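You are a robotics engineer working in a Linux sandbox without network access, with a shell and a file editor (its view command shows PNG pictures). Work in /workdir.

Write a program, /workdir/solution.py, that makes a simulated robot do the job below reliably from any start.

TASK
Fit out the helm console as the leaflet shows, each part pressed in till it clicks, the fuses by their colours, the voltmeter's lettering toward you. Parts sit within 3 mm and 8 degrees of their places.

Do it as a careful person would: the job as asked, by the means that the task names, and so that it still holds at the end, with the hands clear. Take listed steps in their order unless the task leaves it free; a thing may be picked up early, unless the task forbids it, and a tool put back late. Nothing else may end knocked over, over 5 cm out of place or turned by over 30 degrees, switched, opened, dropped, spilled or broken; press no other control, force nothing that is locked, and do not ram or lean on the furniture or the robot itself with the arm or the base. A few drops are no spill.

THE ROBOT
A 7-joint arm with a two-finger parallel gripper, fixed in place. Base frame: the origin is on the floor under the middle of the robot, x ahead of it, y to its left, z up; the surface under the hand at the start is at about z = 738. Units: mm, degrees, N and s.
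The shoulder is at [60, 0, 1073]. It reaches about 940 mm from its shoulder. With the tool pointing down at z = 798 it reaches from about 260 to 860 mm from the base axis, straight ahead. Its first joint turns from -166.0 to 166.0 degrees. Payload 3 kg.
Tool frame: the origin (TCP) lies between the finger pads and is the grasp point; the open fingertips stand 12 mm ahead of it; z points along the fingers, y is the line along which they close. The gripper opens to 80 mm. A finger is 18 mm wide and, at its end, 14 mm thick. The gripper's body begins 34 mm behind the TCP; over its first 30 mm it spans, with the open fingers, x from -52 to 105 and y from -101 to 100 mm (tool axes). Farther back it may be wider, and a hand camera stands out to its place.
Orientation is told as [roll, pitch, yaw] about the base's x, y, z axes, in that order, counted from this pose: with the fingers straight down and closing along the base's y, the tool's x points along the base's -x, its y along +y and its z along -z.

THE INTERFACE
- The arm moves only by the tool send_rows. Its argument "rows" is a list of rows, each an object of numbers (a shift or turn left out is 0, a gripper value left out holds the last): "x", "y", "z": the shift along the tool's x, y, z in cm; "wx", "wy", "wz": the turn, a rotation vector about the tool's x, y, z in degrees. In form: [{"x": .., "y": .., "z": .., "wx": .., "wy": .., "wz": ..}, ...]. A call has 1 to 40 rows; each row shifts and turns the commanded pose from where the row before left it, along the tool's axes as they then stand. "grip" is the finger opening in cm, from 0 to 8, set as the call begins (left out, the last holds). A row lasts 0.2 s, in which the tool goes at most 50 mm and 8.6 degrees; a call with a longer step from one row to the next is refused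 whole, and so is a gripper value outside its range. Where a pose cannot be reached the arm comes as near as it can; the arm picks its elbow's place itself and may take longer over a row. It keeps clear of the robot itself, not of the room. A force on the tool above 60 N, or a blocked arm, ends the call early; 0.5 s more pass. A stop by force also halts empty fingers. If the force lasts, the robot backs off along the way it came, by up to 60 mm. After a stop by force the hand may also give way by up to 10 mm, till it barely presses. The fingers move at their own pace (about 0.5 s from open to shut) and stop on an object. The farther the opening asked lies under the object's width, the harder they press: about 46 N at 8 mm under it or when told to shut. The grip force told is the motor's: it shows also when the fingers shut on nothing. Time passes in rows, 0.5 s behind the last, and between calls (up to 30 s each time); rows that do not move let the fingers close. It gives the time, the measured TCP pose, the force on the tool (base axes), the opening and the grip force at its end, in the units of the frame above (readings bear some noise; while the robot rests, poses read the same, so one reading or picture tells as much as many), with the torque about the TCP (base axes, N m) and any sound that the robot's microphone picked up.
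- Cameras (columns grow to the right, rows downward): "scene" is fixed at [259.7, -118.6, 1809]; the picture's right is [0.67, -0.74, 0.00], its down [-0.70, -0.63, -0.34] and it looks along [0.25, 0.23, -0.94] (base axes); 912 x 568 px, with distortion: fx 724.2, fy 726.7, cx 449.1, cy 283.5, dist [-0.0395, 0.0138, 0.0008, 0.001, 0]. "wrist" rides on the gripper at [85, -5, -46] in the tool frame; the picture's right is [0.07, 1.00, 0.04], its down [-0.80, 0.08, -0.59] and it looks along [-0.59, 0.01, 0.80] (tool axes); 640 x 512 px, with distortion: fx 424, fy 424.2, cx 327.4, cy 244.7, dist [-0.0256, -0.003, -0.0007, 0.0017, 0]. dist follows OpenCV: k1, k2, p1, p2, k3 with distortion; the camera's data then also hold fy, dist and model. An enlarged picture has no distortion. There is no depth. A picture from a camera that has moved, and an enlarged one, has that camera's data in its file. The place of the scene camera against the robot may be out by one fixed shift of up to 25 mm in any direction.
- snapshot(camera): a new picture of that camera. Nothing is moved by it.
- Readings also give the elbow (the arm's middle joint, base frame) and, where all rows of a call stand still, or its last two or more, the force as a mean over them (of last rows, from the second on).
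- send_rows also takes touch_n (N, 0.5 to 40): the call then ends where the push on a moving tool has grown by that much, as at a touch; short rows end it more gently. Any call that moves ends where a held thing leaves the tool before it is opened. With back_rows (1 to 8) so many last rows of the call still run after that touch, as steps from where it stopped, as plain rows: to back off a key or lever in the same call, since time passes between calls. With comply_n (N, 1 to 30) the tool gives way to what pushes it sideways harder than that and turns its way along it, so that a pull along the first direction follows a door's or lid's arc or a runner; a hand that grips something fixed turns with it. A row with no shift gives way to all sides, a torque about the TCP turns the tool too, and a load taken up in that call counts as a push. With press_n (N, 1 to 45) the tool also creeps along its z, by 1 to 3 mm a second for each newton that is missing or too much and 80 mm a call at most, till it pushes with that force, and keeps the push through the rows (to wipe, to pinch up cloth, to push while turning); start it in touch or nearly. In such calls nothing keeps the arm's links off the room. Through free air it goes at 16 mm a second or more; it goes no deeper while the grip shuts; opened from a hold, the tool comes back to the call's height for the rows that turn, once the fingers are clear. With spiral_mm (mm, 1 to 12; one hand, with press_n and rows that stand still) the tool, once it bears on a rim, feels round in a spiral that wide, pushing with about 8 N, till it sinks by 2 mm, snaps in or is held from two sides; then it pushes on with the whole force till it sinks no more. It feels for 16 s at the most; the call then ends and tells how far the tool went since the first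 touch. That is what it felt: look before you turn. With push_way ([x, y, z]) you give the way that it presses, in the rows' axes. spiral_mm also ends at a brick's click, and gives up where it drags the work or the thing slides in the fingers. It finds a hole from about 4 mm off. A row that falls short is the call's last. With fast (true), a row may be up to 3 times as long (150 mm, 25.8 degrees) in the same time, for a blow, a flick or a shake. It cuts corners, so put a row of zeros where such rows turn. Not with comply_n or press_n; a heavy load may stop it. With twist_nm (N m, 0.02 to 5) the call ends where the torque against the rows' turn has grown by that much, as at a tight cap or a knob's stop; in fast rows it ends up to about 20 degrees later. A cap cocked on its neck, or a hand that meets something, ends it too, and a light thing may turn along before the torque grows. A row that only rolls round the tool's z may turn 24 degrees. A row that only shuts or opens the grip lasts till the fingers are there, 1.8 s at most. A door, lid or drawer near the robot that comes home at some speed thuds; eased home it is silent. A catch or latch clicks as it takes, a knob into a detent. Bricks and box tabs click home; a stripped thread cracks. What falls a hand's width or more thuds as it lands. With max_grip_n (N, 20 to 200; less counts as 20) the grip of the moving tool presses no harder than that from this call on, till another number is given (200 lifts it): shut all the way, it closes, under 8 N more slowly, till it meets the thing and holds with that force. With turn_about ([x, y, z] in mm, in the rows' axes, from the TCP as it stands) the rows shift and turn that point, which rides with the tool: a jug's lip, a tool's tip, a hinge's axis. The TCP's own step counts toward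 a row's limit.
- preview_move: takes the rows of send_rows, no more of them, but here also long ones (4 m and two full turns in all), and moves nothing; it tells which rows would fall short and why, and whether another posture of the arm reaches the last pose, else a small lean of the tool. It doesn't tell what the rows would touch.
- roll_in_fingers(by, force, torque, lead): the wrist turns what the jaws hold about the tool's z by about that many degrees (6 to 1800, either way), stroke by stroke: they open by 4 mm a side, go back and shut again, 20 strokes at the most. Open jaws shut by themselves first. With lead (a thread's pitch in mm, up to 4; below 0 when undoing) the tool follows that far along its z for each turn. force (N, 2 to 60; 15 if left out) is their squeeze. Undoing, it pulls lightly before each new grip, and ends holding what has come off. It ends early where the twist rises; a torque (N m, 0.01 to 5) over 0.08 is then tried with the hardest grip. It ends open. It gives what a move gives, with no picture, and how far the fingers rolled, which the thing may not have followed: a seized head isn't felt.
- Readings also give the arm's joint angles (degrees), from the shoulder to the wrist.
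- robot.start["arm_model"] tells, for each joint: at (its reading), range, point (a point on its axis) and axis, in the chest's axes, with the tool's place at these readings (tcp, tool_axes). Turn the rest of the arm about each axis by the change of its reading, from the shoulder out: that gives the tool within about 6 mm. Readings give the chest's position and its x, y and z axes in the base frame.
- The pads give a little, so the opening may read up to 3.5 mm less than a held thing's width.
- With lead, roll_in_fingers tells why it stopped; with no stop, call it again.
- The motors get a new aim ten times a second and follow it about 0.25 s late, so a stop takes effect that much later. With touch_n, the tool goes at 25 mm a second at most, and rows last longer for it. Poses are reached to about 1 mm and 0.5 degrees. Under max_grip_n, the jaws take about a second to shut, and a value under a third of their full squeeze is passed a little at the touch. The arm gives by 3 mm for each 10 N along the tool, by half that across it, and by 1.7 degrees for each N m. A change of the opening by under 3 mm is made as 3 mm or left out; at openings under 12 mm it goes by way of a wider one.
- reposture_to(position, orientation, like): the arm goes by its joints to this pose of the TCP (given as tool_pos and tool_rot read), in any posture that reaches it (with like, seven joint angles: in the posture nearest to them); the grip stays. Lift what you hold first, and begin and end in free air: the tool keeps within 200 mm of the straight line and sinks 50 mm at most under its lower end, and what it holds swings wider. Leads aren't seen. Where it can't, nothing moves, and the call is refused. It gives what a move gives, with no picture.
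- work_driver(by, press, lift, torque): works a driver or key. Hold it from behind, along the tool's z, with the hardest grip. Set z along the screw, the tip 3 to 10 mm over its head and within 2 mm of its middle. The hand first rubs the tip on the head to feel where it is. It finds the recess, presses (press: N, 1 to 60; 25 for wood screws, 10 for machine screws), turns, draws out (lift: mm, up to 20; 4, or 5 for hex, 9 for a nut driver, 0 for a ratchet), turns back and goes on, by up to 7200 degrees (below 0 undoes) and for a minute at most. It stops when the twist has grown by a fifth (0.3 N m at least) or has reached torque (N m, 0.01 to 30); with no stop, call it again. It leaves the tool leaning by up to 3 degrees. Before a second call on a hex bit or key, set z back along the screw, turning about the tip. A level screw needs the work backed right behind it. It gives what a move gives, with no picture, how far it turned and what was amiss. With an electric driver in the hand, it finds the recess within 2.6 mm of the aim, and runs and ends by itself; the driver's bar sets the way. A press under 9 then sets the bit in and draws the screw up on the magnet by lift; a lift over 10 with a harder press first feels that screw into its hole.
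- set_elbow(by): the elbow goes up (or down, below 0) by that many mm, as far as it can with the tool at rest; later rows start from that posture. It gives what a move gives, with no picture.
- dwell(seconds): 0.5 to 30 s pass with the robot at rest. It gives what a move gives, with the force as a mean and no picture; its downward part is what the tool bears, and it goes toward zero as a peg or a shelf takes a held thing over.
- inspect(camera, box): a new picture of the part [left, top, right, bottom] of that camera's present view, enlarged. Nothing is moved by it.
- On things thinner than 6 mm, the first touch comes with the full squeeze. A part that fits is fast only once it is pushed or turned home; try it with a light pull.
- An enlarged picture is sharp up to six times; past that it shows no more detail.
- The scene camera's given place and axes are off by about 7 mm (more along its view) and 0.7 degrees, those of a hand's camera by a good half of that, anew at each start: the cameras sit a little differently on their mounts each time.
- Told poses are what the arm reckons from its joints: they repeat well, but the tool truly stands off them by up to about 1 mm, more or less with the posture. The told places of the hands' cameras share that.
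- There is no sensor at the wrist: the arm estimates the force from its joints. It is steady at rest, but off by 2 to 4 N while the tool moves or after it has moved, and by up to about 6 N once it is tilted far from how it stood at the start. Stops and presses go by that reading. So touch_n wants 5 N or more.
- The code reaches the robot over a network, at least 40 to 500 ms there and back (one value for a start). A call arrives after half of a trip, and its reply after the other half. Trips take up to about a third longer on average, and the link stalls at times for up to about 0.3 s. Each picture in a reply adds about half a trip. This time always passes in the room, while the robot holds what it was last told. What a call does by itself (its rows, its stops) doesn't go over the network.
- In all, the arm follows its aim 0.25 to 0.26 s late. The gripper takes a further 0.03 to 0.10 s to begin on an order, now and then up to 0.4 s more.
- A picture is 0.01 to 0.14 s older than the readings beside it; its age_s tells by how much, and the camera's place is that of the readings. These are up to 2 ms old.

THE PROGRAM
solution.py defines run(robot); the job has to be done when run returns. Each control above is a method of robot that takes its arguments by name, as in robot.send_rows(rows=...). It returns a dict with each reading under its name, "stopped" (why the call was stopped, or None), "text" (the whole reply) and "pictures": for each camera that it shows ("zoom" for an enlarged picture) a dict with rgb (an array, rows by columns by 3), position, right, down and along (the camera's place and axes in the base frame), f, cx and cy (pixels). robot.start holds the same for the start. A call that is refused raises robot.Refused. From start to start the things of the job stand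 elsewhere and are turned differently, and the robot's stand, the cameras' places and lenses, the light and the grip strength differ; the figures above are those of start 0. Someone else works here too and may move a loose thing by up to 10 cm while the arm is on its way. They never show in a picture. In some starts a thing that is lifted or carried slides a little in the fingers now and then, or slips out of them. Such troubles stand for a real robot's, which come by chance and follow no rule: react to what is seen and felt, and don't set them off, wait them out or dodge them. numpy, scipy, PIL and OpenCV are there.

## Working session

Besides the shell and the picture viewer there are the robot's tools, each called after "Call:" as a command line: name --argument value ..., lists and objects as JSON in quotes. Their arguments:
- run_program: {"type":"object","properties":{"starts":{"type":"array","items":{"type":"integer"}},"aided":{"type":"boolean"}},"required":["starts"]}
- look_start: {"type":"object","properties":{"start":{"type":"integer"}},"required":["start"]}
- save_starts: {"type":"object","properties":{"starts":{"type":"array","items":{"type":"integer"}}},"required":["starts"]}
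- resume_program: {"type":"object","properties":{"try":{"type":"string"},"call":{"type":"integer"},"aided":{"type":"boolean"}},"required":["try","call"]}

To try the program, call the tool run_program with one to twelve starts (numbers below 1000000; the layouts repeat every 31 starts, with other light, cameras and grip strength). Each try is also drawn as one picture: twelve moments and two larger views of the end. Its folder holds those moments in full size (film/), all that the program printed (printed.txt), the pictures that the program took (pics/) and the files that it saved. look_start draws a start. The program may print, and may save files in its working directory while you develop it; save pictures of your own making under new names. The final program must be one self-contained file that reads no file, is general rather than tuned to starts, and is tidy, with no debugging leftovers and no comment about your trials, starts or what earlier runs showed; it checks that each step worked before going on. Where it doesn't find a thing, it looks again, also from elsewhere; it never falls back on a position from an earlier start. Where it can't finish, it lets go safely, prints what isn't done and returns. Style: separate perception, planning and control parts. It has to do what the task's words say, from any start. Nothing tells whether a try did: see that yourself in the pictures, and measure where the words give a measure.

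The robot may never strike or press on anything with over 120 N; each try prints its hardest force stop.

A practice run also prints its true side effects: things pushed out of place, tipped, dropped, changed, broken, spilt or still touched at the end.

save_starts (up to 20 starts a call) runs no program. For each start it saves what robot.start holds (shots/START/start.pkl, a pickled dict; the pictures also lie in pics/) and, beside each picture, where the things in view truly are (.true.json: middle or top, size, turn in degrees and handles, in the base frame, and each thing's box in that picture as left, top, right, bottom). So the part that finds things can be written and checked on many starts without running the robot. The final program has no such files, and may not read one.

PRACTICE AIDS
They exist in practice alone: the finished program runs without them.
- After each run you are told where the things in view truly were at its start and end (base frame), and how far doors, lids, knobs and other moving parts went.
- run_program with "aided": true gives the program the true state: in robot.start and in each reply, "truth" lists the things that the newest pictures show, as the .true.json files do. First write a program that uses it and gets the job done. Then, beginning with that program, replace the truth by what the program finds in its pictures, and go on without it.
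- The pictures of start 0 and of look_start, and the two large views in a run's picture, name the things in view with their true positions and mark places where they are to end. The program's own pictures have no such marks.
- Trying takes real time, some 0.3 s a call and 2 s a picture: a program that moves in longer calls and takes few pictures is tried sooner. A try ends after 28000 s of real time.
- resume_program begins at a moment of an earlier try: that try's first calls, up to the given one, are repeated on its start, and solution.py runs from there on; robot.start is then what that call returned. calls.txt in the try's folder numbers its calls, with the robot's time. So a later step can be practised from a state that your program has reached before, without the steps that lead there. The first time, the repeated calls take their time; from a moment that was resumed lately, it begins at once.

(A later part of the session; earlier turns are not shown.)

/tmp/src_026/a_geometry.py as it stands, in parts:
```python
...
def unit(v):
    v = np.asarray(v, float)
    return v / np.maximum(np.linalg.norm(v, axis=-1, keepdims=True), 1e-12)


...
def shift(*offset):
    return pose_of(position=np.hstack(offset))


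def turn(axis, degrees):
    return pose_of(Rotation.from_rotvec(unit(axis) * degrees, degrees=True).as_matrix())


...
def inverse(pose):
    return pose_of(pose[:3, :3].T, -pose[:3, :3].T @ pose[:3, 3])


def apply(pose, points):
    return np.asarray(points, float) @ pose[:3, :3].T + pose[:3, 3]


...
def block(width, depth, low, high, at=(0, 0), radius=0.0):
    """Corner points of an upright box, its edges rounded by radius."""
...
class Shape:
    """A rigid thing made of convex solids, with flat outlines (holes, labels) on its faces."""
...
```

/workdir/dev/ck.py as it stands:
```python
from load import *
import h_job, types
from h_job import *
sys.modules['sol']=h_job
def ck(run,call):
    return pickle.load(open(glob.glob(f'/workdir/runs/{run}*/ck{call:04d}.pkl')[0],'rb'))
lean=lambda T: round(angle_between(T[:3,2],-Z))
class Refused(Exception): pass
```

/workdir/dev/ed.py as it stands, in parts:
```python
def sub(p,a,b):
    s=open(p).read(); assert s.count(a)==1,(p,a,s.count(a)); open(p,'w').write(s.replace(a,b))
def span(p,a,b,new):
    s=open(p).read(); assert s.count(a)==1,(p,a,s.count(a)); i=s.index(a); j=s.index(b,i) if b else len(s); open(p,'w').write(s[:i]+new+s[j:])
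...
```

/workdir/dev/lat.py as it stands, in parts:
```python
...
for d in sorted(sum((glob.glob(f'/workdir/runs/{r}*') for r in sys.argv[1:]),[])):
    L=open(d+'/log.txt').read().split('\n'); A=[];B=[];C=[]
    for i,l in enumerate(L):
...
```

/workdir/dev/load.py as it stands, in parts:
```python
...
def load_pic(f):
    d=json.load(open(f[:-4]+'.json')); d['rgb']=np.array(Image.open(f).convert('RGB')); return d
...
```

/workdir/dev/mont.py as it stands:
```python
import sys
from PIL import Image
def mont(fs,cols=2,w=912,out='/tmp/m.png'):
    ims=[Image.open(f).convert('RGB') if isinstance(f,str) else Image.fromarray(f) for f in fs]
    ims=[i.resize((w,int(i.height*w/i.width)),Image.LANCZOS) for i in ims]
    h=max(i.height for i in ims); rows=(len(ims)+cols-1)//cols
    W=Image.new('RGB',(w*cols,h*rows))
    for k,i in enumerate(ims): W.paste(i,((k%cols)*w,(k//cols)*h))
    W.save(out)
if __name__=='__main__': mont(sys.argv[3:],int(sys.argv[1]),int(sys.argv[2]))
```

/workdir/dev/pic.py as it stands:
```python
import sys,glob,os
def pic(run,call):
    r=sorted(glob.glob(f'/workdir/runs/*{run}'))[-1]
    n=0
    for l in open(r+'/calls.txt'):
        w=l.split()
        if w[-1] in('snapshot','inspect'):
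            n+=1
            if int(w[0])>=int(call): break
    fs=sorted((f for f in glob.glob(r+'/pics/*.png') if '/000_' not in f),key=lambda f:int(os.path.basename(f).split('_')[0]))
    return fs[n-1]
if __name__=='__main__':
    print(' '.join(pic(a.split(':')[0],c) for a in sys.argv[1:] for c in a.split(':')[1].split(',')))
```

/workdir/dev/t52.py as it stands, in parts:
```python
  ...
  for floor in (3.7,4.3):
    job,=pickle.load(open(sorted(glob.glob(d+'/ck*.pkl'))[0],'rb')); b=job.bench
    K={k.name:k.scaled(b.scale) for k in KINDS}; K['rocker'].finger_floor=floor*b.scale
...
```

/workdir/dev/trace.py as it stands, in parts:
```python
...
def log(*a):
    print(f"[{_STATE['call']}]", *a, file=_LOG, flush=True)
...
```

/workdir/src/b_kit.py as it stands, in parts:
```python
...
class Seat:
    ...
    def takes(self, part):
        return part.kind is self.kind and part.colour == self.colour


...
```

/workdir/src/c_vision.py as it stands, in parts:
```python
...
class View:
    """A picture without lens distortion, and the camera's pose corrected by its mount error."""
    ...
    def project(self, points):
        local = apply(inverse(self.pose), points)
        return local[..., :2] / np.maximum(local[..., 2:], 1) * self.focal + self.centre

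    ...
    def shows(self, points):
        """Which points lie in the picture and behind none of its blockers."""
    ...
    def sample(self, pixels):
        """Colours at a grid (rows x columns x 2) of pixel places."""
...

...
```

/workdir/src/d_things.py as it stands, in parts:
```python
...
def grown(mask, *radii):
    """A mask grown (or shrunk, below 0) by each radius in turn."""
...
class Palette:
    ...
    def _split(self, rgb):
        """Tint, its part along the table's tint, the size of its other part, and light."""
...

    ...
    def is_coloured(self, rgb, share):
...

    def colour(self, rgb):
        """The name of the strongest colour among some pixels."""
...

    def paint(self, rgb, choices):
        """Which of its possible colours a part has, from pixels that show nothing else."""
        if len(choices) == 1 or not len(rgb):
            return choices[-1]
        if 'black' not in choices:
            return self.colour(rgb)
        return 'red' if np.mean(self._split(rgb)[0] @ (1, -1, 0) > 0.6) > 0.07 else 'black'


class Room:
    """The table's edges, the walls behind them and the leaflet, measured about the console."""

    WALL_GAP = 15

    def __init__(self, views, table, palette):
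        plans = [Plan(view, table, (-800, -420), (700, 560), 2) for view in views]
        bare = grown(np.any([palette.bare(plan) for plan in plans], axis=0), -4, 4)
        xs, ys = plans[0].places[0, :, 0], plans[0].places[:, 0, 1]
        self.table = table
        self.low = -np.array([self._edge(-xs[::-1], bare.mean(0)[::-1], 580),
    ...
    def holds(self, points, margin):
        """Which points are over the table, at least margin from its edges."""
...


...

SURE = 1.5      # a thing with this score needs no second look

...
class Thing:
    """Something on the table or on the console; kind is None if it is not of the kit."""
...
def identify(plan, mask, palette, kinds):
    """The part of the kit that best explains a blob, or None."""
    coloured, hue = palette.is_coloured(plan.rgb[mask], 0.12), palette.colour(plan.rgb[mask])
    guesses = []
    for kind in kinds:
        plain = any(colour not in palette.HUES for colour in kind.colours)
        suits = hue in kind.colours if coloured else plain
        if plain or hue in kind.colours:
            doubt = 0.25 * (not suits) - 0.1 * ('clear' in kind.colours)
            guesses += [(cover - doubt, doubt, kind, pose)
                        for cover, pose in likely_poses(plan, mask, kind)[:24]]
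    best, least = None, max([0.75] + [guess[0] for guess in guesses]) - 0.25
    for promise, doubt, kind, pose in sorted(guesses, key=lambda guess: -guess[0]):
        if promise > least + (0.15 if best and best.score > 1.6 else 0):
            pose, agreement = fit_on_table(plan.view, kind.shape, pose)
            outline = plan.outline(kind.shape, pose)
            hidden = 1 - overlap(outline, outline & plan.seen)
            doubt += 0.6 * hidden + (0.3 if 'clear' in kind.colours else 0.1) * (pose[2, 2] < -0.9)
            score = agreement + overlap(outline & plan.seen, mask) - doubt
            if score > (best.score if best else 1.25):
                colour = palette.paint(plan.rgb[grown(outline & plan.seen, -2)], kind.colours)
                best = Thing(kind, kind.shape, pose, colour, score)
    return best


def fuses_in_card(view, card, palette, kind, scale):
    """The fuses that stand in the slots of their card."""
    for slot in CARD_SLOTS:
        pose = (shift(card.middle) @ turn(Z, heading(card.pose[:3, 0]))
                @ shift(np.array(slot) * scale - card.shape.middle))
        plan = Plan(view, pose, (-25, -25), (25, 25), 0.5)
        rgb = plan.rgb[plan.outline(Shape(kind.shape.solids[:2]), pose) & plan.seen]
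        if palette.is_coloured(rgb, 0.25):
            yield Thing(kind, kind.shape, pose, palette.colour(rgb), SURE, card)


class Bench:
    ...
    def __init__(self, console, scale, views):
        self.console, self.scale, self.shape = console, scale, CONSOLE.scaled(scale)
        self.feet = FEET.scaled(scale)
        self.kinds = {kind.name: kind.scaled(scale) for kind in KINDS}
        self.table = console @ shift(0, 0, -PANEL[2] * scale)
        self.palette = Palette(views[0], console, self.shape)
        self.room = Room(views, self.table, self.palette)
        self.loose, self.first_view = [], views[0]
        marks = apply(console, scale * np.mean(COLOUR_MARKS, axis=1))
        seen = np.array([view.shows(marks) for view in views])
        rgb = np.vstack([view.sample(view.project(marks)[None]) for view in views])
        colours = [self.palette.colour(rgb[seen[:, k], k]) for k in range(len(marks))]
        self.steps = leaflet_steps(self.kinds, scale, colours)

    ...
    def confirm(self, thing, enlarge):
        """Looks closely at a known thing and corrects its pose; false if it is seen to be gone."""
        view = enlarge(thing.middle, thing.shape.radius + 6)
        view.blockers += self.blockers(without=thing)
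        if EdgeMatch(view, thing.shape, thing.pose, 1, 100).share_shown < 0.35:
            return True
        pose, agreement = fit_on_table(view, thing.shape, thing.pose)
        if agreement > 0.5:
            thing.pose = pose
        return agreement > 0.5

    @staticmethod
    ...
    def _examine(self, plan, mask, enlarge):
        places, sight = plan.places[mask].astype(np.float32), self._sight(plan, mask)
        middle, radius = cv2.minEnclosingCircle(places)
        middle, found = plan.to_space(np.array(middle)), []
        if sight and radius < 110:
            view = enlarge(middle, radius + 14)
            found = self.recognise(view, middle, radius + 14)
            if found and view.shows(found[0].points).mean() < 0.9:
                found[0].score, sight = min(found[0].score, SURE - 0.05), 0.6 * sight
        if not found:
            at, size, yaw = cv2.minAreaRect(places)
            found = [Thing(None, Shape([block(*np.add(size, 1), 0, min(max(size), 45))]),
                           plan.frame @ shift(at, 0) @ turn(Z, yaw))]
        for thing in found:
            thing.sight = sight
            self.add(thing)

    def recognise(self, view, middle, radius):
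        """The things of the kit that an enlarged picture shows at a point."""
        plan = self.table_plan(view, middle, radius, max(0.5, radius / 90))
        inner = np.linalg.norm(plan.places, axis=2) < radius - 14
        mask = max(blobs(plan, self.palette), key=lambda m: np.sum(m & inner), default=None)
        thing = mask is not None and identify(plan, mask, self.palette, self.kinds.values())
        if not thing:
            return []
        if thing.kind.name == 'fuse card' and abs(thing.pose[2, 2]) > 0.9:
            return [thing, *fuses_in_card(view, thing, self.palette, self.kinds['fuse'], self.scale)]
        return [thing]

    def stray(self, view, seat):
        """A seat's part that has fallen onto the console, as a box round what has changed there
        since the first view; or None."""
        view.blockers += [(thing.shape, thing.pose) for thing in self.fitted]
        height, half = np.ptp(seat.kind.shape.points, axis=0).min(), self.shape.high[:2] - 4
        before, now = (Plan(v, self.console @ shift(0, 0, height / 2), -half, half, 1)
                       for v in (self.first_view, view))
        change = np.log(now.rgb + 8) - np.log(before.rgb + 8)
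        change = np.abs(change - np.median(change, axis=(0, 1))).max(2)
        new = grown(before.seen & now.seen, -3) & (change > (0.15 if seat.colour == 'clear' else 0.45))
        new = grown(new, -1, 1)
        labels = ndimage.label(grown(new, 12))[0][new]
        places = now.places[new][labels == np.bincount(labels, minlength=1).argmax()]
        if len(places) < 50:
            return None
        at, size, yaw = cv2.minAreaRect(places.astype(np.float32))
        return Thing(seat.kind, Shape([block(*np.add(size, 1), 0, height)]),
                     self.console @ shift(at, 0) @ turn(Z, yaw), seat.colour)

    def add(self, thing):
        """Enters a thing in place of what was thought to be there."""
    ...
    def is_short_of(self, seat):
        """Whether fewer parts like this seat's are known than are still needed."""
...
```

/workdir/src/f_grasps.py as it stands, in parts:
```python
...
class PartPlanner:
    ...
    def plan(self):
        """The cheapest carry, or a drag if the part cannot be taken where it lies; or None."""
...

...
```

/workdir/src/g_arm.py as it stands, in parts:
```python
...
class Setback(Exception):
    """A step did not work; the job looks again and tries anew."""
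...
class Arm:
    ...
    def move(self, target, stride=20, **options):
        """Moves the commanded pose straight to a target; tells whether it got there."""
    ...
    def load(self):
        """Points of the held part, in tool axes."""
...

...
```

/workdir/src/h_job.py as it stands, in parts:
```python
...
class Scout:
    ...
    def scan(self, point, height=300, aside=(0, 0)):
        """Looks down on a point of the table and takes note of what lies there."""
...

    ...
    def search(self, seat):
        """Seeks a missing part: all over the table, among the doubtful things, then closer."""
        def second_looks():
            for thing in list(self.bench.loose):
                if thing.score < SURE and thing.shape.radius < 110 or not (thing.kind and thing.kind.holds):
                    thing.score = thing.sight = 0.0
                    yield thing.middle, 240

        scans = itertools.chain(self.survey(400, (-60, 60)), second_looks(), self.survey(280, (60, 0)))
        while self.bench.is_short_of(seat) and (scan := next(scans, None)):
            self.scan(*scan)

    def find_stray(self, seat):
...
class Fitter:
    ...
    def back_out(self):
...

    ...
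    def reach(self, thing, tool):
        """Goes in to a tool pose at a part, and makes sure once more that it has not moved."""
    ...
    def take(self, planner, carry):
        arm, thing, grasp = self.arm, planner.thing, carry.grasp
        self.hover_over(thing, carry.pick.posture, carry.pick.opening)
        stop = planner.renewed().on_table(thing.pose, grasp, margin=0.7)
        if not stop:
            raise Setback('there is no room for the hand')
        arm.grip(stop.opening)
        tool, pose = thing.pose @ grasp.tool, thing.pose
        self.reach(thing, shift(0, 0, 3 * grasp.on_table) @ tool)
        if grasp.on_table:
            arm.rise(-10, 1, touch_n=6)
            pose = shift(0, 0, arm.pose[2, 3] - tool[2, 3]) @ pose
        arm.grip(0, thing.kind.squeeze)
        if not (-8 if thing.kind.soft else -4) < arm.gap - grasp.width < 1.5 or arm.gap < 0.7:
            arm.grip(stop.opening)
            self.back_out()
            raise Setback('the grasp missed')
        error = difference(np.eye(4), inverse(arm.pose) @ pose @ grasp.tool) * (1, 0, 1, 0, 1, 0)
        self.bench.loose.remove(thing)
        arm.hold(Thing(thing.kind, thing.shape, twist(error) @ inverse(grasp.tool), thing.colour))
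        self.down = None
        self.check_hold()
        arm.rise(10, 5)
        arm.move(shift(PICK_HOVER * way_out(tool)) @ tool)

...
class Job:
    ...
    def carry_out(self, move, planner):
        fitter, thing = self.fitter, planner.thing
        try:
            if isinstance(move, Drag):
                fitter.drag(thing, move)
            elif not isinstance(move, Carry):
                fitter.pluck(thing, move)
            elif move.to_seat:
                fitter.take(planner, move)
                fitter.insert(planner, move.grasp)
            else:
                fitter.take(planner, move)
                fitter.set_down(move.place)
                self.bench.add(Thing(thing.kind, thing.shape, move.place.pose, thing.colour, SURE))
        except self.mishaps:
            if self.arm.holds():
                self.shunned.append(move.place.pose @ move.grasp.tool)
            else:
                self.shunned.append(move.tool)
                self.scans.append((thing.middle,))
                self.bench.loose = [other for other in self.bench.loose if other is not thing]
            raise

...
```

View /tmp/m.png

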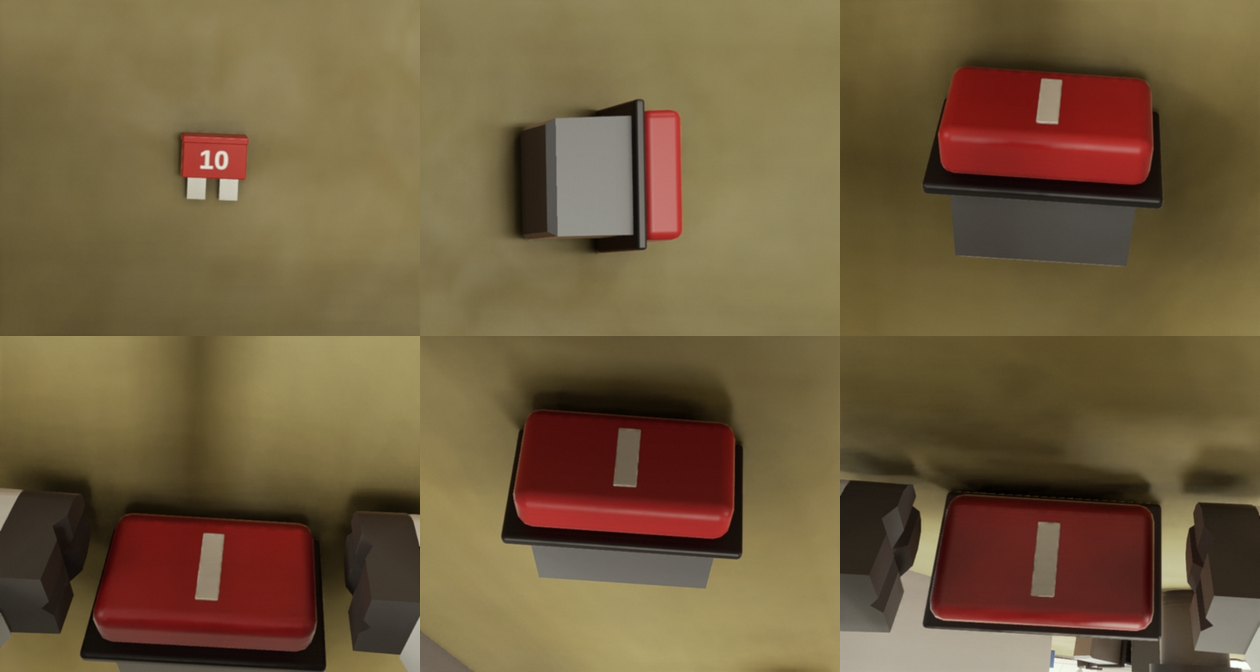

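```bash
cd /workdir/dev; cat load.py; cat > t60.py <<'E'
from ck import *
import json, os
from pic import pic
np.set_printoptions(suppress=True,precision=2,linewidth=170)
grid=np.array(list(itertools.product(np.linspace(-0.3,0.3,5),repeat=3)))
def loadview(f,mount):
    d=json.load(open(f[:-4]+'.json')); d['rgb']=cv2.imread(f)[...,::-1]
    return View(d,mount)
out=[]
for r in sorted(glob.glob('/workdir/runs/0[23][05-9]_*')):
    cks=sorted(glob.glob(r+'/ck*.pkl'))
    if len(cks)<2 or '/020_' in r: continue
    try: job=pickle.load(open(cks[1],'rb'))[0]
    except Exception as e: print(r,e); continue
    b=job.bench; run=os.path.basename(r)
    adds=[l for l in open(r+'/log.txt') if ' ADD ' in l and int(l[1:l.index(']')])<int(cks[1][-8:-4]) and any(k in l for k in('rocker','boot'))]
    for l in adds:
        c=int(l[1:l.index(']')]); p=np.array(l.split('[')[2].split(']')[0].split(),float)
        t=min(b.loose,key=lambda t:np.linalg.norm(apply(inverse(b.console),t.middle)-p))
        if not t.kind or t.kind.name not in('rocker','boot'): continue
        f=pic(run,c); v=loadview(f,job.arm.mount)
        s=t.kind.shape.solids[t.kind.holds[0][1]]
        P=apply(t.pose,(s.min(0)+s.max(0))/2+grid*np.ptp(s,axis=0)); P=P[v.shows(P)]
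        if not len(P): continue
        rgb=v.sample(v.project(P)[None])[0]; tint=b.palette._split(rgb)[0]
        e=unit(apply(inverse(t.pose),v.eye))[2]
        out.append((t.colour,t.kind.name,run,c,round(e,2),np.quantile(tint@(1,-2,1),[.5,.8]),np.quantile(tint@(1,-1,0),[.5,.8]),round(b.palette.table@(1,-2,1),2),round(b.palette.table@(1,-1,0),2)))
pickle.dump(out,open('/tmp/t60.pk','wb'))
for col,sg in(('black',-1),('red',1)):
    o=sorted([x for x in out if x[0]==col],key=lambda x:sg*x[5][1]); print(col,len(o))
    for x in o[:10]: print(*x)
print(sorted({x[-2:] for x in out}))
E
python3 t60.py
```

```text
import sys; sys.path.insert(0,'/workdir/src')
import glob,json,pickle,time,re
from g_arm import *
from d_things import *
from PIL import Image
from mont import mont
np.set_printoptions(suppress=True,precision=2,linewidth=170)
def load_pic(f):
    d=json.load(open(f[:-4]+'.json')); d['rgb']=np.array(Image.open(f).convert('RGB')); return d
def load_run(r):
    console,scale,mount,cam=pickle.load(open(r+'/cal.pkl','rb'))
    out=[]
    for f in sorted(glob.glob(r+'/pics/*.png')):
        if 'scene' in f: continue
        v=View(load_pic(f),mount); v.blockers=[(finger_shape(80),v.told@inverse(cam))]; v.name=f.split('/')[-1][:-4]; out.append(v)
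    return console,scale,[v for v in out if 'wrist' in v.name],[v for v in out if 'zoom' in v.name]
RUNS=sorted(glob.glob('/workdir/runs/009_*')+glob.glob('/workdir/runs/010_*'))
def draw(im,view,shape,pose,col=(0,255,0),n=500):
    p,_=shape.edge_points(*shape.seen_edges(apply(inverse(pose),view.eye),n)); p=apply(pose,p)
    for u in view.project(p[view.shows(p)]): cv2.circle(im,(u*8).round().astype(int),6,col,-1,cv2.LINE_AA,3)
    return im
black 129
black rocker 030_start182 35 -0.44 [0.48 0.56] [0.46 0.55] -0.3 0.1
black rocker 026_start163 40 -0.01 [0.13 0.14] [0.09 0.1 ] -0.09 0.19
black boot 025_start158 51 0.94 [0.11 0.14] [0.12 0.13] 0.11 0.29
black boot 026_start163 51 0.98 [0.12 0.14] [0.13 0.13] -0.09 0.19
black rocker 026_start163 25 0.6 [0.11 0.13] [0.14 0.2 ] -0.09 0.19
black rocker 026_start163 24 0.32 [0.11 0.13] [0.09 0.18] -0.09 0.19
black rocker 030_start183 44 0.29 [0.09 0.12] [0.1  0.13] -0.11 0.13
black rocker 030_start183 52 -0.28 [0.09 0.11] [0.09 0.1 ] -0.11 0.13
black rocker 030_start183 69 -0.06 [0.07 0.11] [0.07 0.09] -0.11 0.13
black rocker 025_start158 41 -0.09 [0.1  0.11] [0.09 0.09] 0.11 0.29
red 60
red rocker 026_start165 22 -0.38 [0.43 0.46] [0.6  0.62] -0.26 0.12
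red rocker 028_start180 56 0.25 [0.46 0.48] [0.78 0.98] -0.22 0.11
red boot 026_start171 43 0.94 [0.4 0.5] [1.32 1.43] 0.13 0.24
red rocker 026_start169 45 -0.15 [0.46 0.5 ] [1.14 1.17] -0.07 0.18
red rocker 026_start174 31 0.62 [0.49 0.52] [1.05 1.15] -0.0 0.16
red rocker 026_start164 55 0.11 [0.53 0.55] [1.06 1.07] 0.0 0.25
red rocker 026_start170 41 0.38 [0.52 0.55] [1.09 1.11] 0.01 0.2
red boot 026_start164 22 0.87 [0.6  0.62] [1.05 1.14] 0.0 0.25
red boot 025_start160 31 0.89 [0.62 0.64] [1.08 1.12] -0.03 0.22
red rocker 026_start163 22 0.51 [0.61 0.65] [1.17 1.2 ] -0.09 0.19
[(np.float64(-0.48), np.float64(0.12)), (np.float64(-0.3), np.float64(0.1)), (np.float64(-0.29), np.float64(0.11)), (np.float64(-0.28), np.float64(0.18)), (np.float64(-0.26), np.float64(0.12)), (np.float64(-0.22), np.float64(0.11)), (np.float64(-0.22), np.float64(0.14)), (np.float64(-0.19), np.float64(0.21)), (np.float64(-0.18), np.float64(0.17)), (np.float64(-0.15), np.float64(0.13)), (np.float64(-0.13), np.float64(0.14)), (np.float64(-0.11), np.float64(0.13)), (np.float64(-0.09), np.float64(0.15)), (np.float64(-0.09), np.float64(0.16)), (np.float64(-0.09), np.float64(0.19)), (np.float64(-0.07), np.float64(0.18)), (np.float64(-0.03), np.float64(0.22)), (np.float64(-0.02), np.float64(0.3)), (np.float64(-0.0), np.float64(0.16)), (np.float64(-0.0), np.float64(0.18)), (np.float64(0.0), np.float64(0.25)), (np.float64(0.01), np.float64(0.2)), (np.float64(0.02), np.float64(0.22)), (np.float64(0.04), np.float64(0.16)), (np.float64(0.05), np.float64(0.29)), (np.float64(0.1), np.float64(0.3)), (np.float64(0.11), np.float64(0.29)), (np.float64(0.12), np.float64(0.28)), (np.float64(0.13), np.float64(0.24))]
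```

```bash
cd /workdir/dev; cat ed.py; cat > e60.py <<'E'
from ed import *
span(D,"    def paint(self, rgb, choices):","\n\nclass Room:",'''    def paint(self, view, thing):
        """Which of its possible colours a part has, or None if the picture does not tell."""
        kind = thing.kind
        if len(kind.colours) == 1:
            return kind.colours[0]
        head = kind.shape.solids[kind.holds[0][1]]
        core = np.array(list(itertools.product(np.linspace(0.2, 0.8, 5), repeat=3)))
        points = apply(thing.pose, head.min(0) + core * np.ptp(head, axis=0))
        points = points[view.shows(points)]
        if len(points) < len(core) / 2:
            return None
        rgb = view.sample(view.project(points)[None])[0]
        if 'black' not in kind.colours:
            return self.colour(rgb) if self.is_coloured(rgb, 0.25) else None
        if np.mean(self._split(rgb)[0] @ (1, -1.5, 0.5) > 0.33) > 0.2:     # glare turns red to pink
            return 'red'
        return 'black' if unit(view.eye - thing.middle) @ thing.pose[:3, 2] > -0.2 else None
''')
sub(D,'''                colour = palette.paint(plan.rgb[grown(outline & plan.seen, -2)], kind.colours)
                best = Thing(kind, kind.shape, pose, colour, score)
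    return best
''','''                likely = hue if coloured and hue in kind.colours or not kind.plain else kind.colours[-1]
                best = Thing(kind, kind.shape, pose, likely, score)
    if best:
        best.colour = palette.paint(plan.view, best) or best.colour
    return best
''')
E
grep -n "paint" ../src/*.py trace.py; ls t*.py | tr '\n' ' '; grep -l "identify\|recognise" t*.py
```

```text
def sub(p,a,b):
    s=open(p).read(); assert s.count(a)==1,(p,a,s.count(a)); open(p,'w').write(s.replace(a,b))
def span(p,a,b,new):
    s=open(p).read(); assert s.count(a)==1,(p,a,s.count(a)); i=s.index(a); j=s.index(b,i) if b else len(s); open(p,'w').write(s[:i]+new+s[j:])
A,B,C,D,E,F,G,H=['/workdir/src/'+n+'.py' for n in 'a_geometry b_kit c_vision d_things e_planning f_grasps g_arm h_job'.split()]
../src/d_things.py:77:    def paint(self, rgb, choices):
../src/d_things.py:260:                colour = palette.paint(plan.rgb[grown(outline & plan.seen, -2)], kind.colours)
t1.py t10.py t11.py t12.py t13.py t14.py t15.py t16.py t17.py t18.py t2.py t20.py t21.py t22.py t23.py t3.py t30.py t31.py t32.py t33.py t34.py t35.py t36.py t37.py t38.py t4.py t40.py t41.py t42.py t43.py t44.py t45.py t46.py t47.py t48.py t49.py t5.py t50.py t51.py t52.py t6.py t60.py t7.py t8.py t9.py taps.py trace.py t16.py
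t8.py
t9.py
```

```bash
cd /workdir/dev; python3 - <<'E'
s=open('e60.py').read()
s=s.replace("""                likely = hue if coloured and hue in kind.colours or not kind.plain else kind.colours[-1]
                best = Thing(kind, kind.shape, pose, likely, score)
""","""                colour = 'black' if 'black' in kind.colours else hue
                best = Thing(kind, kind.shape, pose, colour, score)
""")
s+='''
sub(D,"""and corrects its pose; false if it is seen to be gone.""","""and corrects its pose and colour; false if it is gone.""")
sub(D,"""            thing.pose = pose
        return agreement > 0.5""","""            thing.pose = pose
            thing.colour = self.palette.paint(view, thing) or thing.colour
        return agreement > 0.5""")
sub(H,"""        self.reach(thing, shift(0, 0, 3 * grasp.on_table) @ tool)
""","""        self.reach(thing, shift(0, 0, 3 * grasp.on_table) @ tool)
        if not planner.seat.takes(thing):
            self.back_out()
            raise Setback('from close by, the part has another colour')
""")
sub(H,"""            else:
                self.shunned.append(move.tool)""","""            elif planner.seat.takes(thing):
                self.shunned.append(move.tool)""")
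sub(H,"""                if thing.score < SURE and thing.shape.radius < 110 or not (thing.kind and thing.kind.holds):
""","""                settled = thing.score >= SURE and thing.kind.holds and thing.kind is not seat.kind
                if not settled and thing.shape.radius < 110:
""")
open('e60.py','w').write(s)
E
python3 e60.py; grep -n "settled" -B4 -A6 ../src/h_job.py; cd ..; W=150 dev/lg 030_start182 628 700 | grep -v "^\[[0-9]*\] \(send\|repo\)" | head -70
```

```text
[630] END insert None
[630] SEAT black relay True
[630] PLAN black relay [-196.4 132.1 -24.5] up [1. -0. -0.] (False, 'w', 26, 'lean', 34, 34, 'cost', ([1.1, 0.6, 0.3, 8.8]), 'proud', 0.0) 2.0 s
[630] BEGIN take
[635] CONFIRM relay True [-1.9 -1.4 0. -0. 0. -0.1]
[639] CONFIRM relay True [0. 0. 0. 0. 0. 0.]
[641] INHAND [-0. 0. -0. 0. 0. 0.] origin [0. 0. 0.] 0.0
[643] END take None
[643] BEGIN set_down
[647] INHAND [0.1 -0.6 -0.8 -0. -0.1 -0.1] origin [0.3 -0.7 0.6] 0.88
[652] END set_down None
[652] ADD black relay [-159. -180. -24.4] 1.5 [1. 0. 0.]
[652] PLAN black relay [-159. -180. -24.4] up [1. 0. 0.] (True, 'w', 26, 'lean', 28, 62, 'cost', ([0.8, 0.1, 2.6, 3.4]), 'proud', 0.0) 1.5 s
[652] BEGIN take
[656] CONFIRM relay True [-0.4 -1.3 0. 0. 0. -2.2]
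[660] CONFIRM relay True [1.3 0.2 0. -0. 0. 2.2]
[662] INHAND [-0.1 -1. -0.4 0.4 0.1 -0.2] origin [1.1 -0.4 0.4] 0.85
[664] END take None
[664] BEGIN insert
[665] SETBACK the arm stopped on its way: the held thing left the tool; the commanded pose is now the measured one
[666] SCAN [-100.6 -114.5 50.] ()
[669] ADD None None [-245.4 -104.2 -14.9] 0.0 [55.8 91.7 90.]
[669] SCAN [-159. -178.5 -24.4] ()
[672] ADD None None [-244.6 -104.4 -14.9] 0.0 [43.5 89. 90.]
[672] SCAN [-524. -120. -37.5] (400, (-60, 60))
[675] ADD None None [-231.1 -100.9 -14.9] 0.0 [57.1 87.8 90.]
[675] SCAN [-524. 166. -37.5] (400, (-60, 60))
[675] SCAN [-237.3 166. -37.5] (400, (-60, 60))
[677] SCAN [-237.3 -120. -37.5] (400, (-60, 60))
[680] ADD None None [-234.5 -104.9 -14.9] 0.0 [48.8 90.9 90.]
[680] SCAN [49.3 -120. -37.5] (400, (-60, 60))
[683] ADD None None [-243. -111.3 -14.9] 0.0 [43. 88.9 90.]
[683] SCAN [49.3 166. -37.5] (400, (-60, 60))
[685] SCAN [336. 166. -37.5] (400, (-60, 60))
[687] SCAN [336. -120. -37.5] (400, (-60, 60))
[689] SCAN [-522.6 139.5 -14.9] (240,)
[692] ADD None None [-522.6 139.4 -14.9] 0.0 [55. 68. 90.]
[692] SCAN [-500.4 -36.4 -14.9] (240,)
[695] ADD None None [-501.5 -37.4 -14.9] 0.0 [40.8 61.5 90.]
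[695] SCAN [-571.5 -13.5 -14.9] (240,)
[698] ADD None None [-572.2 -13.7 -14.9] 0.0 [23.8 98.3 90.]
[698] SCAN [-649.2 -56.6 -14.9] (240,)  File "<stdin>", line 7
    s+='''
       ^
SyntaxError: unterminated triple-quoted string literal (detected at line 26)
```

```bash
cd /workdir/dev; python3 - <<'EOF'
s=open('e60.py').read()
s=s.replace("""                likely = hue if coloured and hue in kind.colours or not kind.plain else kind.colours[-1]
                best = Thing(kind, kind.shape, pose, likely, score)
""","""                colour = 'black' if 'black' in kind.colours else hue
                best = Thing(kind, kind.shape, pose, colour, score)
""")
exec(s)
sub(D,"and corrects its pose; false if it is seen to be gone.","and corrects its pose and colour; false if it is gone.")
sub(D,"""            thing.pose = pose
        return agreement > 0.5""","""            thing.pose = pose
            thing.colour = self.palette.paint(view, thing) or thing.colour
        return agreement > 0.5""")
sub(H,"""        self.reach(thing, shift(0, 0, 3 * grasp.on_table) @ tool)
""","""        self.reach(thing, shift(0, 0, 3 * grasp.on_table) @ tool)
        if not planner.seat.takes(thing):
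            self.back_out()
            raise Setback('from close by, the part has another colour')
""")
sub(H,"""            else:
                self.shunned.append(move.tool)""","""            elif planner.seat.takes(thing):
                self.shunned.append(move.tool)""")
sub(H,"""                if thing.score < SURE and thing.shape.radius < 110 or not (thing.kind and thing.kind.holds):
""","""                if thing.score < SURE or thing.kind is seat.kind or not thing.kind.holds:
""")
EOF
cd ..; grep -n "ADD\|SCAN" runs/030_start182/log.txt | awk -F'[][]' '$2>690 && $2<756' | sed 's/  */ /g' | cut -c1-100 | grep -E "\-2[2-5][0-9]\." ; python3 dev/mont.py 3 420 $(python3 dev/pic.py 030_start182:669,672,675,680,683,668)
```

```text
841:[719] ADD None None [-232.1 -101.6 -14.9] 0.0 [54.7 90.6 90. ]
844:[722] ADD None None [-250.8 -110.3 -14.9] 0.0 [58.4 77.8 90. ]
847:[725] ADD None None [-242.7 -112.6 -14.9] 0.0 [58.1 92.4 90. ]
853:[730] ADD red switch grip [-236.8 107.1 -22.4] 1.29 [0. 0. 1.]
858:[735] ADD None None [-239.8 -108.1 -14.9] 0.0 [35.1 79.8 90. ]
880:[755] ADD red switch grip [-245.4 107.7 -22.4] 1.9 [-0. -0. 1.]
882:[755] SCAN [-236.8 107.1 -22.4] ()Traceback (most recent call last):
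  File "<stdin>", line 7, in <module>
  File "<string>", line 2, in <module>
  File "/workdir/dev/ed.py", line 4, in span
    s=open(p).read(); assert s.count(a)==1,(p,a,s.count(a)); i=s.index(a); j=s.index(b,i) if b else len(s); open(p,'w').write(s[:i]+new+s[j:])
                             ^^^^^^^^^^^^^
AssertionError: ('/workdir/src/d_things.py', '    def paint(self, rgb, choices):', 0)
```

View /tmp/m.png

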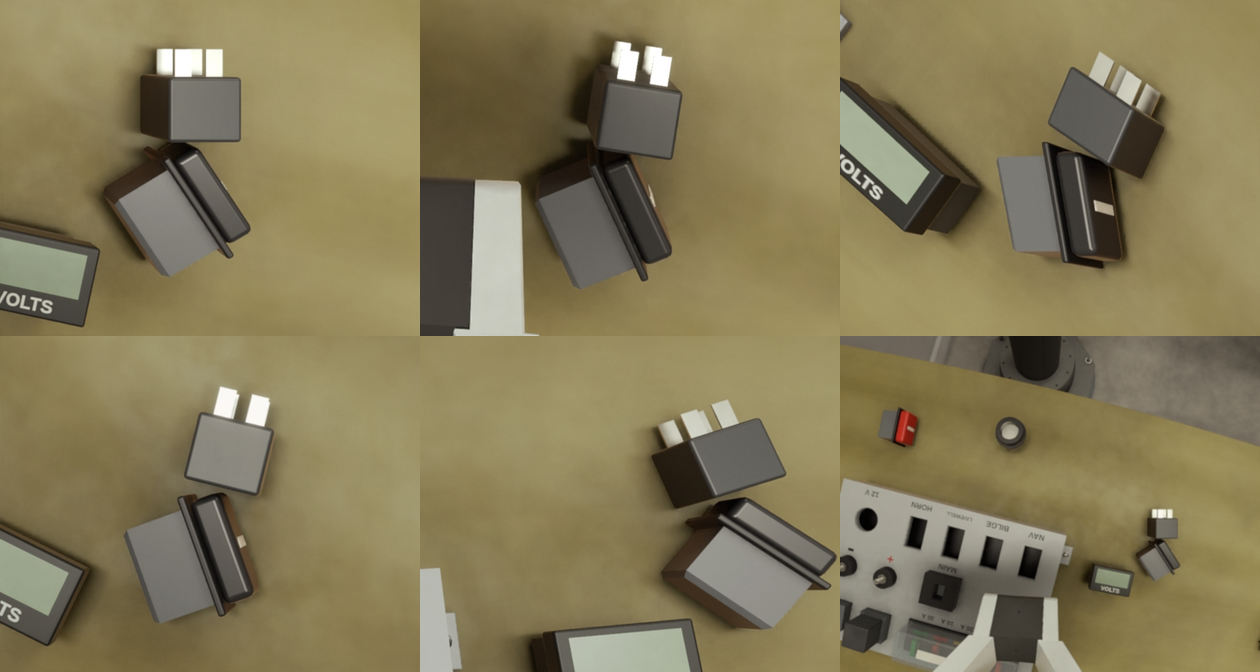

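```bash
cd /workdir/dev; python3 - <<'EOF'
from ed import *
sub(D,"""                likely = hue if coloured and hue in kind.colours or not kind.plain else kind.colours[-1]
                best = Thing(kind, kind.shape, pose, likely, score)
""","""                colour = 'black' if 'black' in kind.colours else hue
                best = Thing(kind, kind.shape, pose, colour, score)
""")
sub(D,"and corrects its pose; false if it is seen to be gone.","and corrects its pose and colour; false if it is gone.")
sub(D,"""            thing.pose = pose
        return agreement > 0.5""","""            thing.pose = pose
            thing.colour = self.palette.paint(view, thing) or thing.colour
        return agreement > 0.5""")
sub(H,"""        self.reach(thing, shift(0, 0, 3 * grasp.on_table) @ tool)
""","""        self.reach(thing, shift(0, 0, 3 * grasp.on_table) @ tool)
        if not planner.seat.takes(thing):
            self.back_out()
            raise Setback('from close by, the part has another colour')
""")
sub(H,"""            else:
                self.shunned.append(move.tool)""","""            elif planner.seat.takes(thing):
                self.shunned.append(move.tool)""")
sub(H,"""                if thing.score < SURE and thing.shape.radius < 110 or not (thing.kind and thing.kind.holds):
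""","""                if thing.score < SURE or thing.kind is seat.kind or not thing.kind.holds:
""")
sub(D,"""SURE = 1.5 """,'''def pieces(mask):
    """A blob cut at its narrowest neck."""
    depth = ndimage.distance_transform_edt(mask)
    for level in np.linspace(0.1, 0.8, 15) * depth.max():
        cores = ndimage.label(depth > level)[0]
        thick = np.unique(cores[depth > 1.15 * level + 2])
        if len(thick) > 1:
            nearest = ndimage.distance_transform_edt(~np.isin(cores, thick), return_indices=True)[1]
            return [mask & (cores[tuple(nearest)] == core) for core in thick]
    return []


SURE = 1.5 ''')
sub(D,"""def fuses_in_card(""",'''def unknown(plan, mask):
    """A box that stands for a blob which is not of the kit."""
    at, size, yaw = cv2.minAreaRect(plan.places[mask].astype(np.float32))
    return Thing(None, Shape([block(*np.add(size, 1), 0, min(max(size), 45))]),
                 plan.frame @ shift(at, 0) @ turn(Z, yaw))


def fuses_in_card(''')
span(D,"        if not found:\n            at, size","            thing.sight = sight","        for thing in found or [unknown(plan, mask)]:\n")
span(D,"        thing = mask is not None and identify","        if thing.kind.name == 'fuse card'",'''        if mask is None:
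            return []
        if not (thing := identify(plan, mask, self.palette, self.kinds.values())):
            return self._tell_apart(plan, mask) if self.sought else []
''')
sub(D,"""    def stray(self, view, seat):""",'''    def _tell_apart(self, plan, mask):
        """The things that touch each other in a blob, if the part that is sought is among them."""
        things = [identify(plan, piece, self.palette, self.kinds.values()) or unknown(plan, piece)
                  for piece in pieces(mask)]
        return things if any(self.sought.takes(t) and t.score >= SURE for t in things) else []

    def stray(self, view, seat):''')
sub(D,"""        self.loose, self.first_view = [], views[0]
""","""        self.loose, self.first_view = [], views[0]
        self.sought = None      # the seat whose part is being searched for
""")
sub(H,"""        while self.bench.is_short_of(seat) and (scan := next(scans, None)):
            self.scan(*scan)
""","""        self.bench.sought = seat
        while self.bench.is_short_of(seat) and (scan := next(scans, None)):
            self.scan(*scan)
        self.bench.sought = None
""")
EOF
cat > t61.py <<'EOF'
from ck import *
from pic import pic
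import os
run,ckc,name=sys.argv[1],int(sys.argv[2]),sys.argv[3]
lo,hi=int(sys.argv[4]),int(sys.argv[5])
job,=ck(run,ckc); b=job.bench; b.sought=next(s for s in b.seats if str(s)==name)
C=inverse(b.console)
for l in open(f'/workdir/runs/{run}/log.txt'):
    if 'ADD None' in l and lo<=(c:=int(l[1:l.index(']')]))<=hi:
        p=apply(b.console,np.array(l.split('[')[2].split(']')[0].split(),float)); sz=np.array(l.split('[')[3].split(']')[0].split(),float)
        f=pic(run,c)
        if 'zoom' not in f: continue
        v=View(load_pic(f),job.arm.mount); t0=time.time()
        r=b.recognise(v,p,np.hypot(*sz[:2])/2+14)
        print(c,apply(C,p)[:2],sz[:2],[(t.colour,t.kind and t.kind.name,apply(C,t.middle)[:2].round(),round(t.score,2)) for t in r],round(time.time()-t0,1))
EOF
ls ../runs/030_start182/ck06* ../runs/030_start185/ck1[01]*; python3 t61.py 030_start182 665 'black relay' 660 740 | sed 's/array//g; s/np.float64//g'
```

```text
../runs/030_start182/ck0630.pkl
../runs/030_start182/ck0652.pkl
../runs/030_start182/ck0665.pkl
../runs/030_start185/ck1014.pkl
../runs/030_start185/ck1096.pkl
../runs/030_start185/ck1175.pkl
669 [-245.4 -104.2] [55.8 91.7] [('black', 'rocker', ([-245.,  -87.]), (1.71)), ('black', 'relay', ([-238., -131.]), (1.81))] 2.0
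672 [-244.6 -104.4] [43.5 89. ] [] 4.3
675 [-231.1 -100.9] [57.1 87.8] [('black', 'rocker', ([-244.,  -87.]), (1.64)), ('black', 'relay', ([-238., -130.]), (1.75))] 2.4
680 [-234.5 -104.9] [48.8 90.9] [('black', 'rocker', ([-244.,  -87.]), (1.65)), ('black', 'relay', ([-238., -130.]), (1.69))] 1.7
683 [-243.  -111.3] [43.  88.9] [('black', 'rocker', ([-245.,  -87.]), (1.67)), ('black', 'relay', ([-239., -130.]), (1.8))] 2.8
692 [-522.6  139.4] [55. 68.] [] 2.4
695 [-501.5  -37.4] [40.8 61.5] [] 0.9
698 [-572.2  -13.7] [23.8 98.3] [] 0.4
701 [-649.1  -57. ] [20.5 96.8] [] 1.4
719 [-232.1 -101.6] [54.7 90.6] [('black', 'rocker', ([-243.,  -87.]), (1.72)), ('black', 'relay', ([-237., -130.]), (1.72))] 2.3
722 [-250.8 -110.3] [58.4 77.8] [(None, None, ([-243.,  -75.]), 0.0), ('black', 'relay', ([-238., -130.]), (1.69))] 4.2
725 [-242.7 -112.6] [58.1 92.4] [('black', 'rocker', ([-244.,  -88.]), (1.6)), ('black', 'relay', ([-238., -131.]), (1.81))] 2.9
735 [-239.8 -108.1] [35.1 79.8] [] 2.4
```

```bash
cd /workdir; grep -E "STRAY|PLUCK|DROP|SETBACK|SEAT" runs/030_start185/log.txt | awk -F'[][]' '$2>540 && $2<1340' | sed 's/  */ /g; s/array//g; s/np.float64//g' | cut -c1-120;  python3 dev/mont.py 3 420 $(ls runs/030_start185/dbg_*stray.jpg | sed -n '2p;3p;6p;7p') $(ls runs/030_start183/dbg_*stray.jpg | sed -n '2p;7p')
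```

```text
[544] DROP black relay
[548] SETBACK the part slipped out of the fingers
[619] STRAY (([68.1, 67.5, 13.6]), ([31.4, 43.3, 54.2]))
[619] PLUCK (49, (2.0), (4.3), (2.0)) 1.7
[627] SETBACK the stray part did not come
[695] STRAY (([67.6, 66.1, 13.6]), ([30.1, 42.4, 54.2]))
[695] PLUCK (47, (2.0), (4.2), (2.0)) 1.1
[703] SETBACK the stray part did not come
[771] STRAY (([67.6, 66.2, 13.6]), ([30.4, 43. , 54.2]))
[771] PLUCK (30, (16.0), (6.3), (1.4)) 1.1
[778] SETBACK the stray part did not come
[846] STRAY (([68.1, 65.9, 13.6]), ([30.7, 43.4, 54.2]))
[846] PLUCK (31, (16.0), (6.4), (1.4)) 1.1
[853] SETBACK the stray part did not come
[921] STRAY (([67. , 69. , 13.6]), ([31.6, 44.4, 54.2]))
[921] PLUCK (44, (16.0), (6.8), (1.4)) 1.1
[974] SEAT black relay True
[1011] DROP black relay
[1014] SETBACK the part slipped out of the fingers
[1088] STRAY (([109.9, 64.4, 13.6]), ([39. , 42. , 54.2]))
[1088] PLUCK (49, (2.0), (3.3), (2.0)) 1.8
[1096] SETBACK the stray part did not come
[1167] STRAY (([109.9, 63.9, 13.6]), ([38. , 42. , 54.2]))
[1167] PLUCK (48, (2.0), (3.3), (2.0)) 1.3
[1175] SETBACK the stray part did not come
[1246] STRAY (([109.9, 67.4, 13.6]), ([33. , 42. , 54.2]))
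[1246] PLUCK (53, (2.0), (4.4), (2.0)) 1.0
[1254] SETBACK the stray part did not come
[1324] STRAY (([110.5, 68. , 13.6]), ([32.3, 42.6, 54.2]))
[1324] PLUCK (53, (2.0), (4.4), (2.0)) 1.0
[1332] SETBACK the stray part did not come
```

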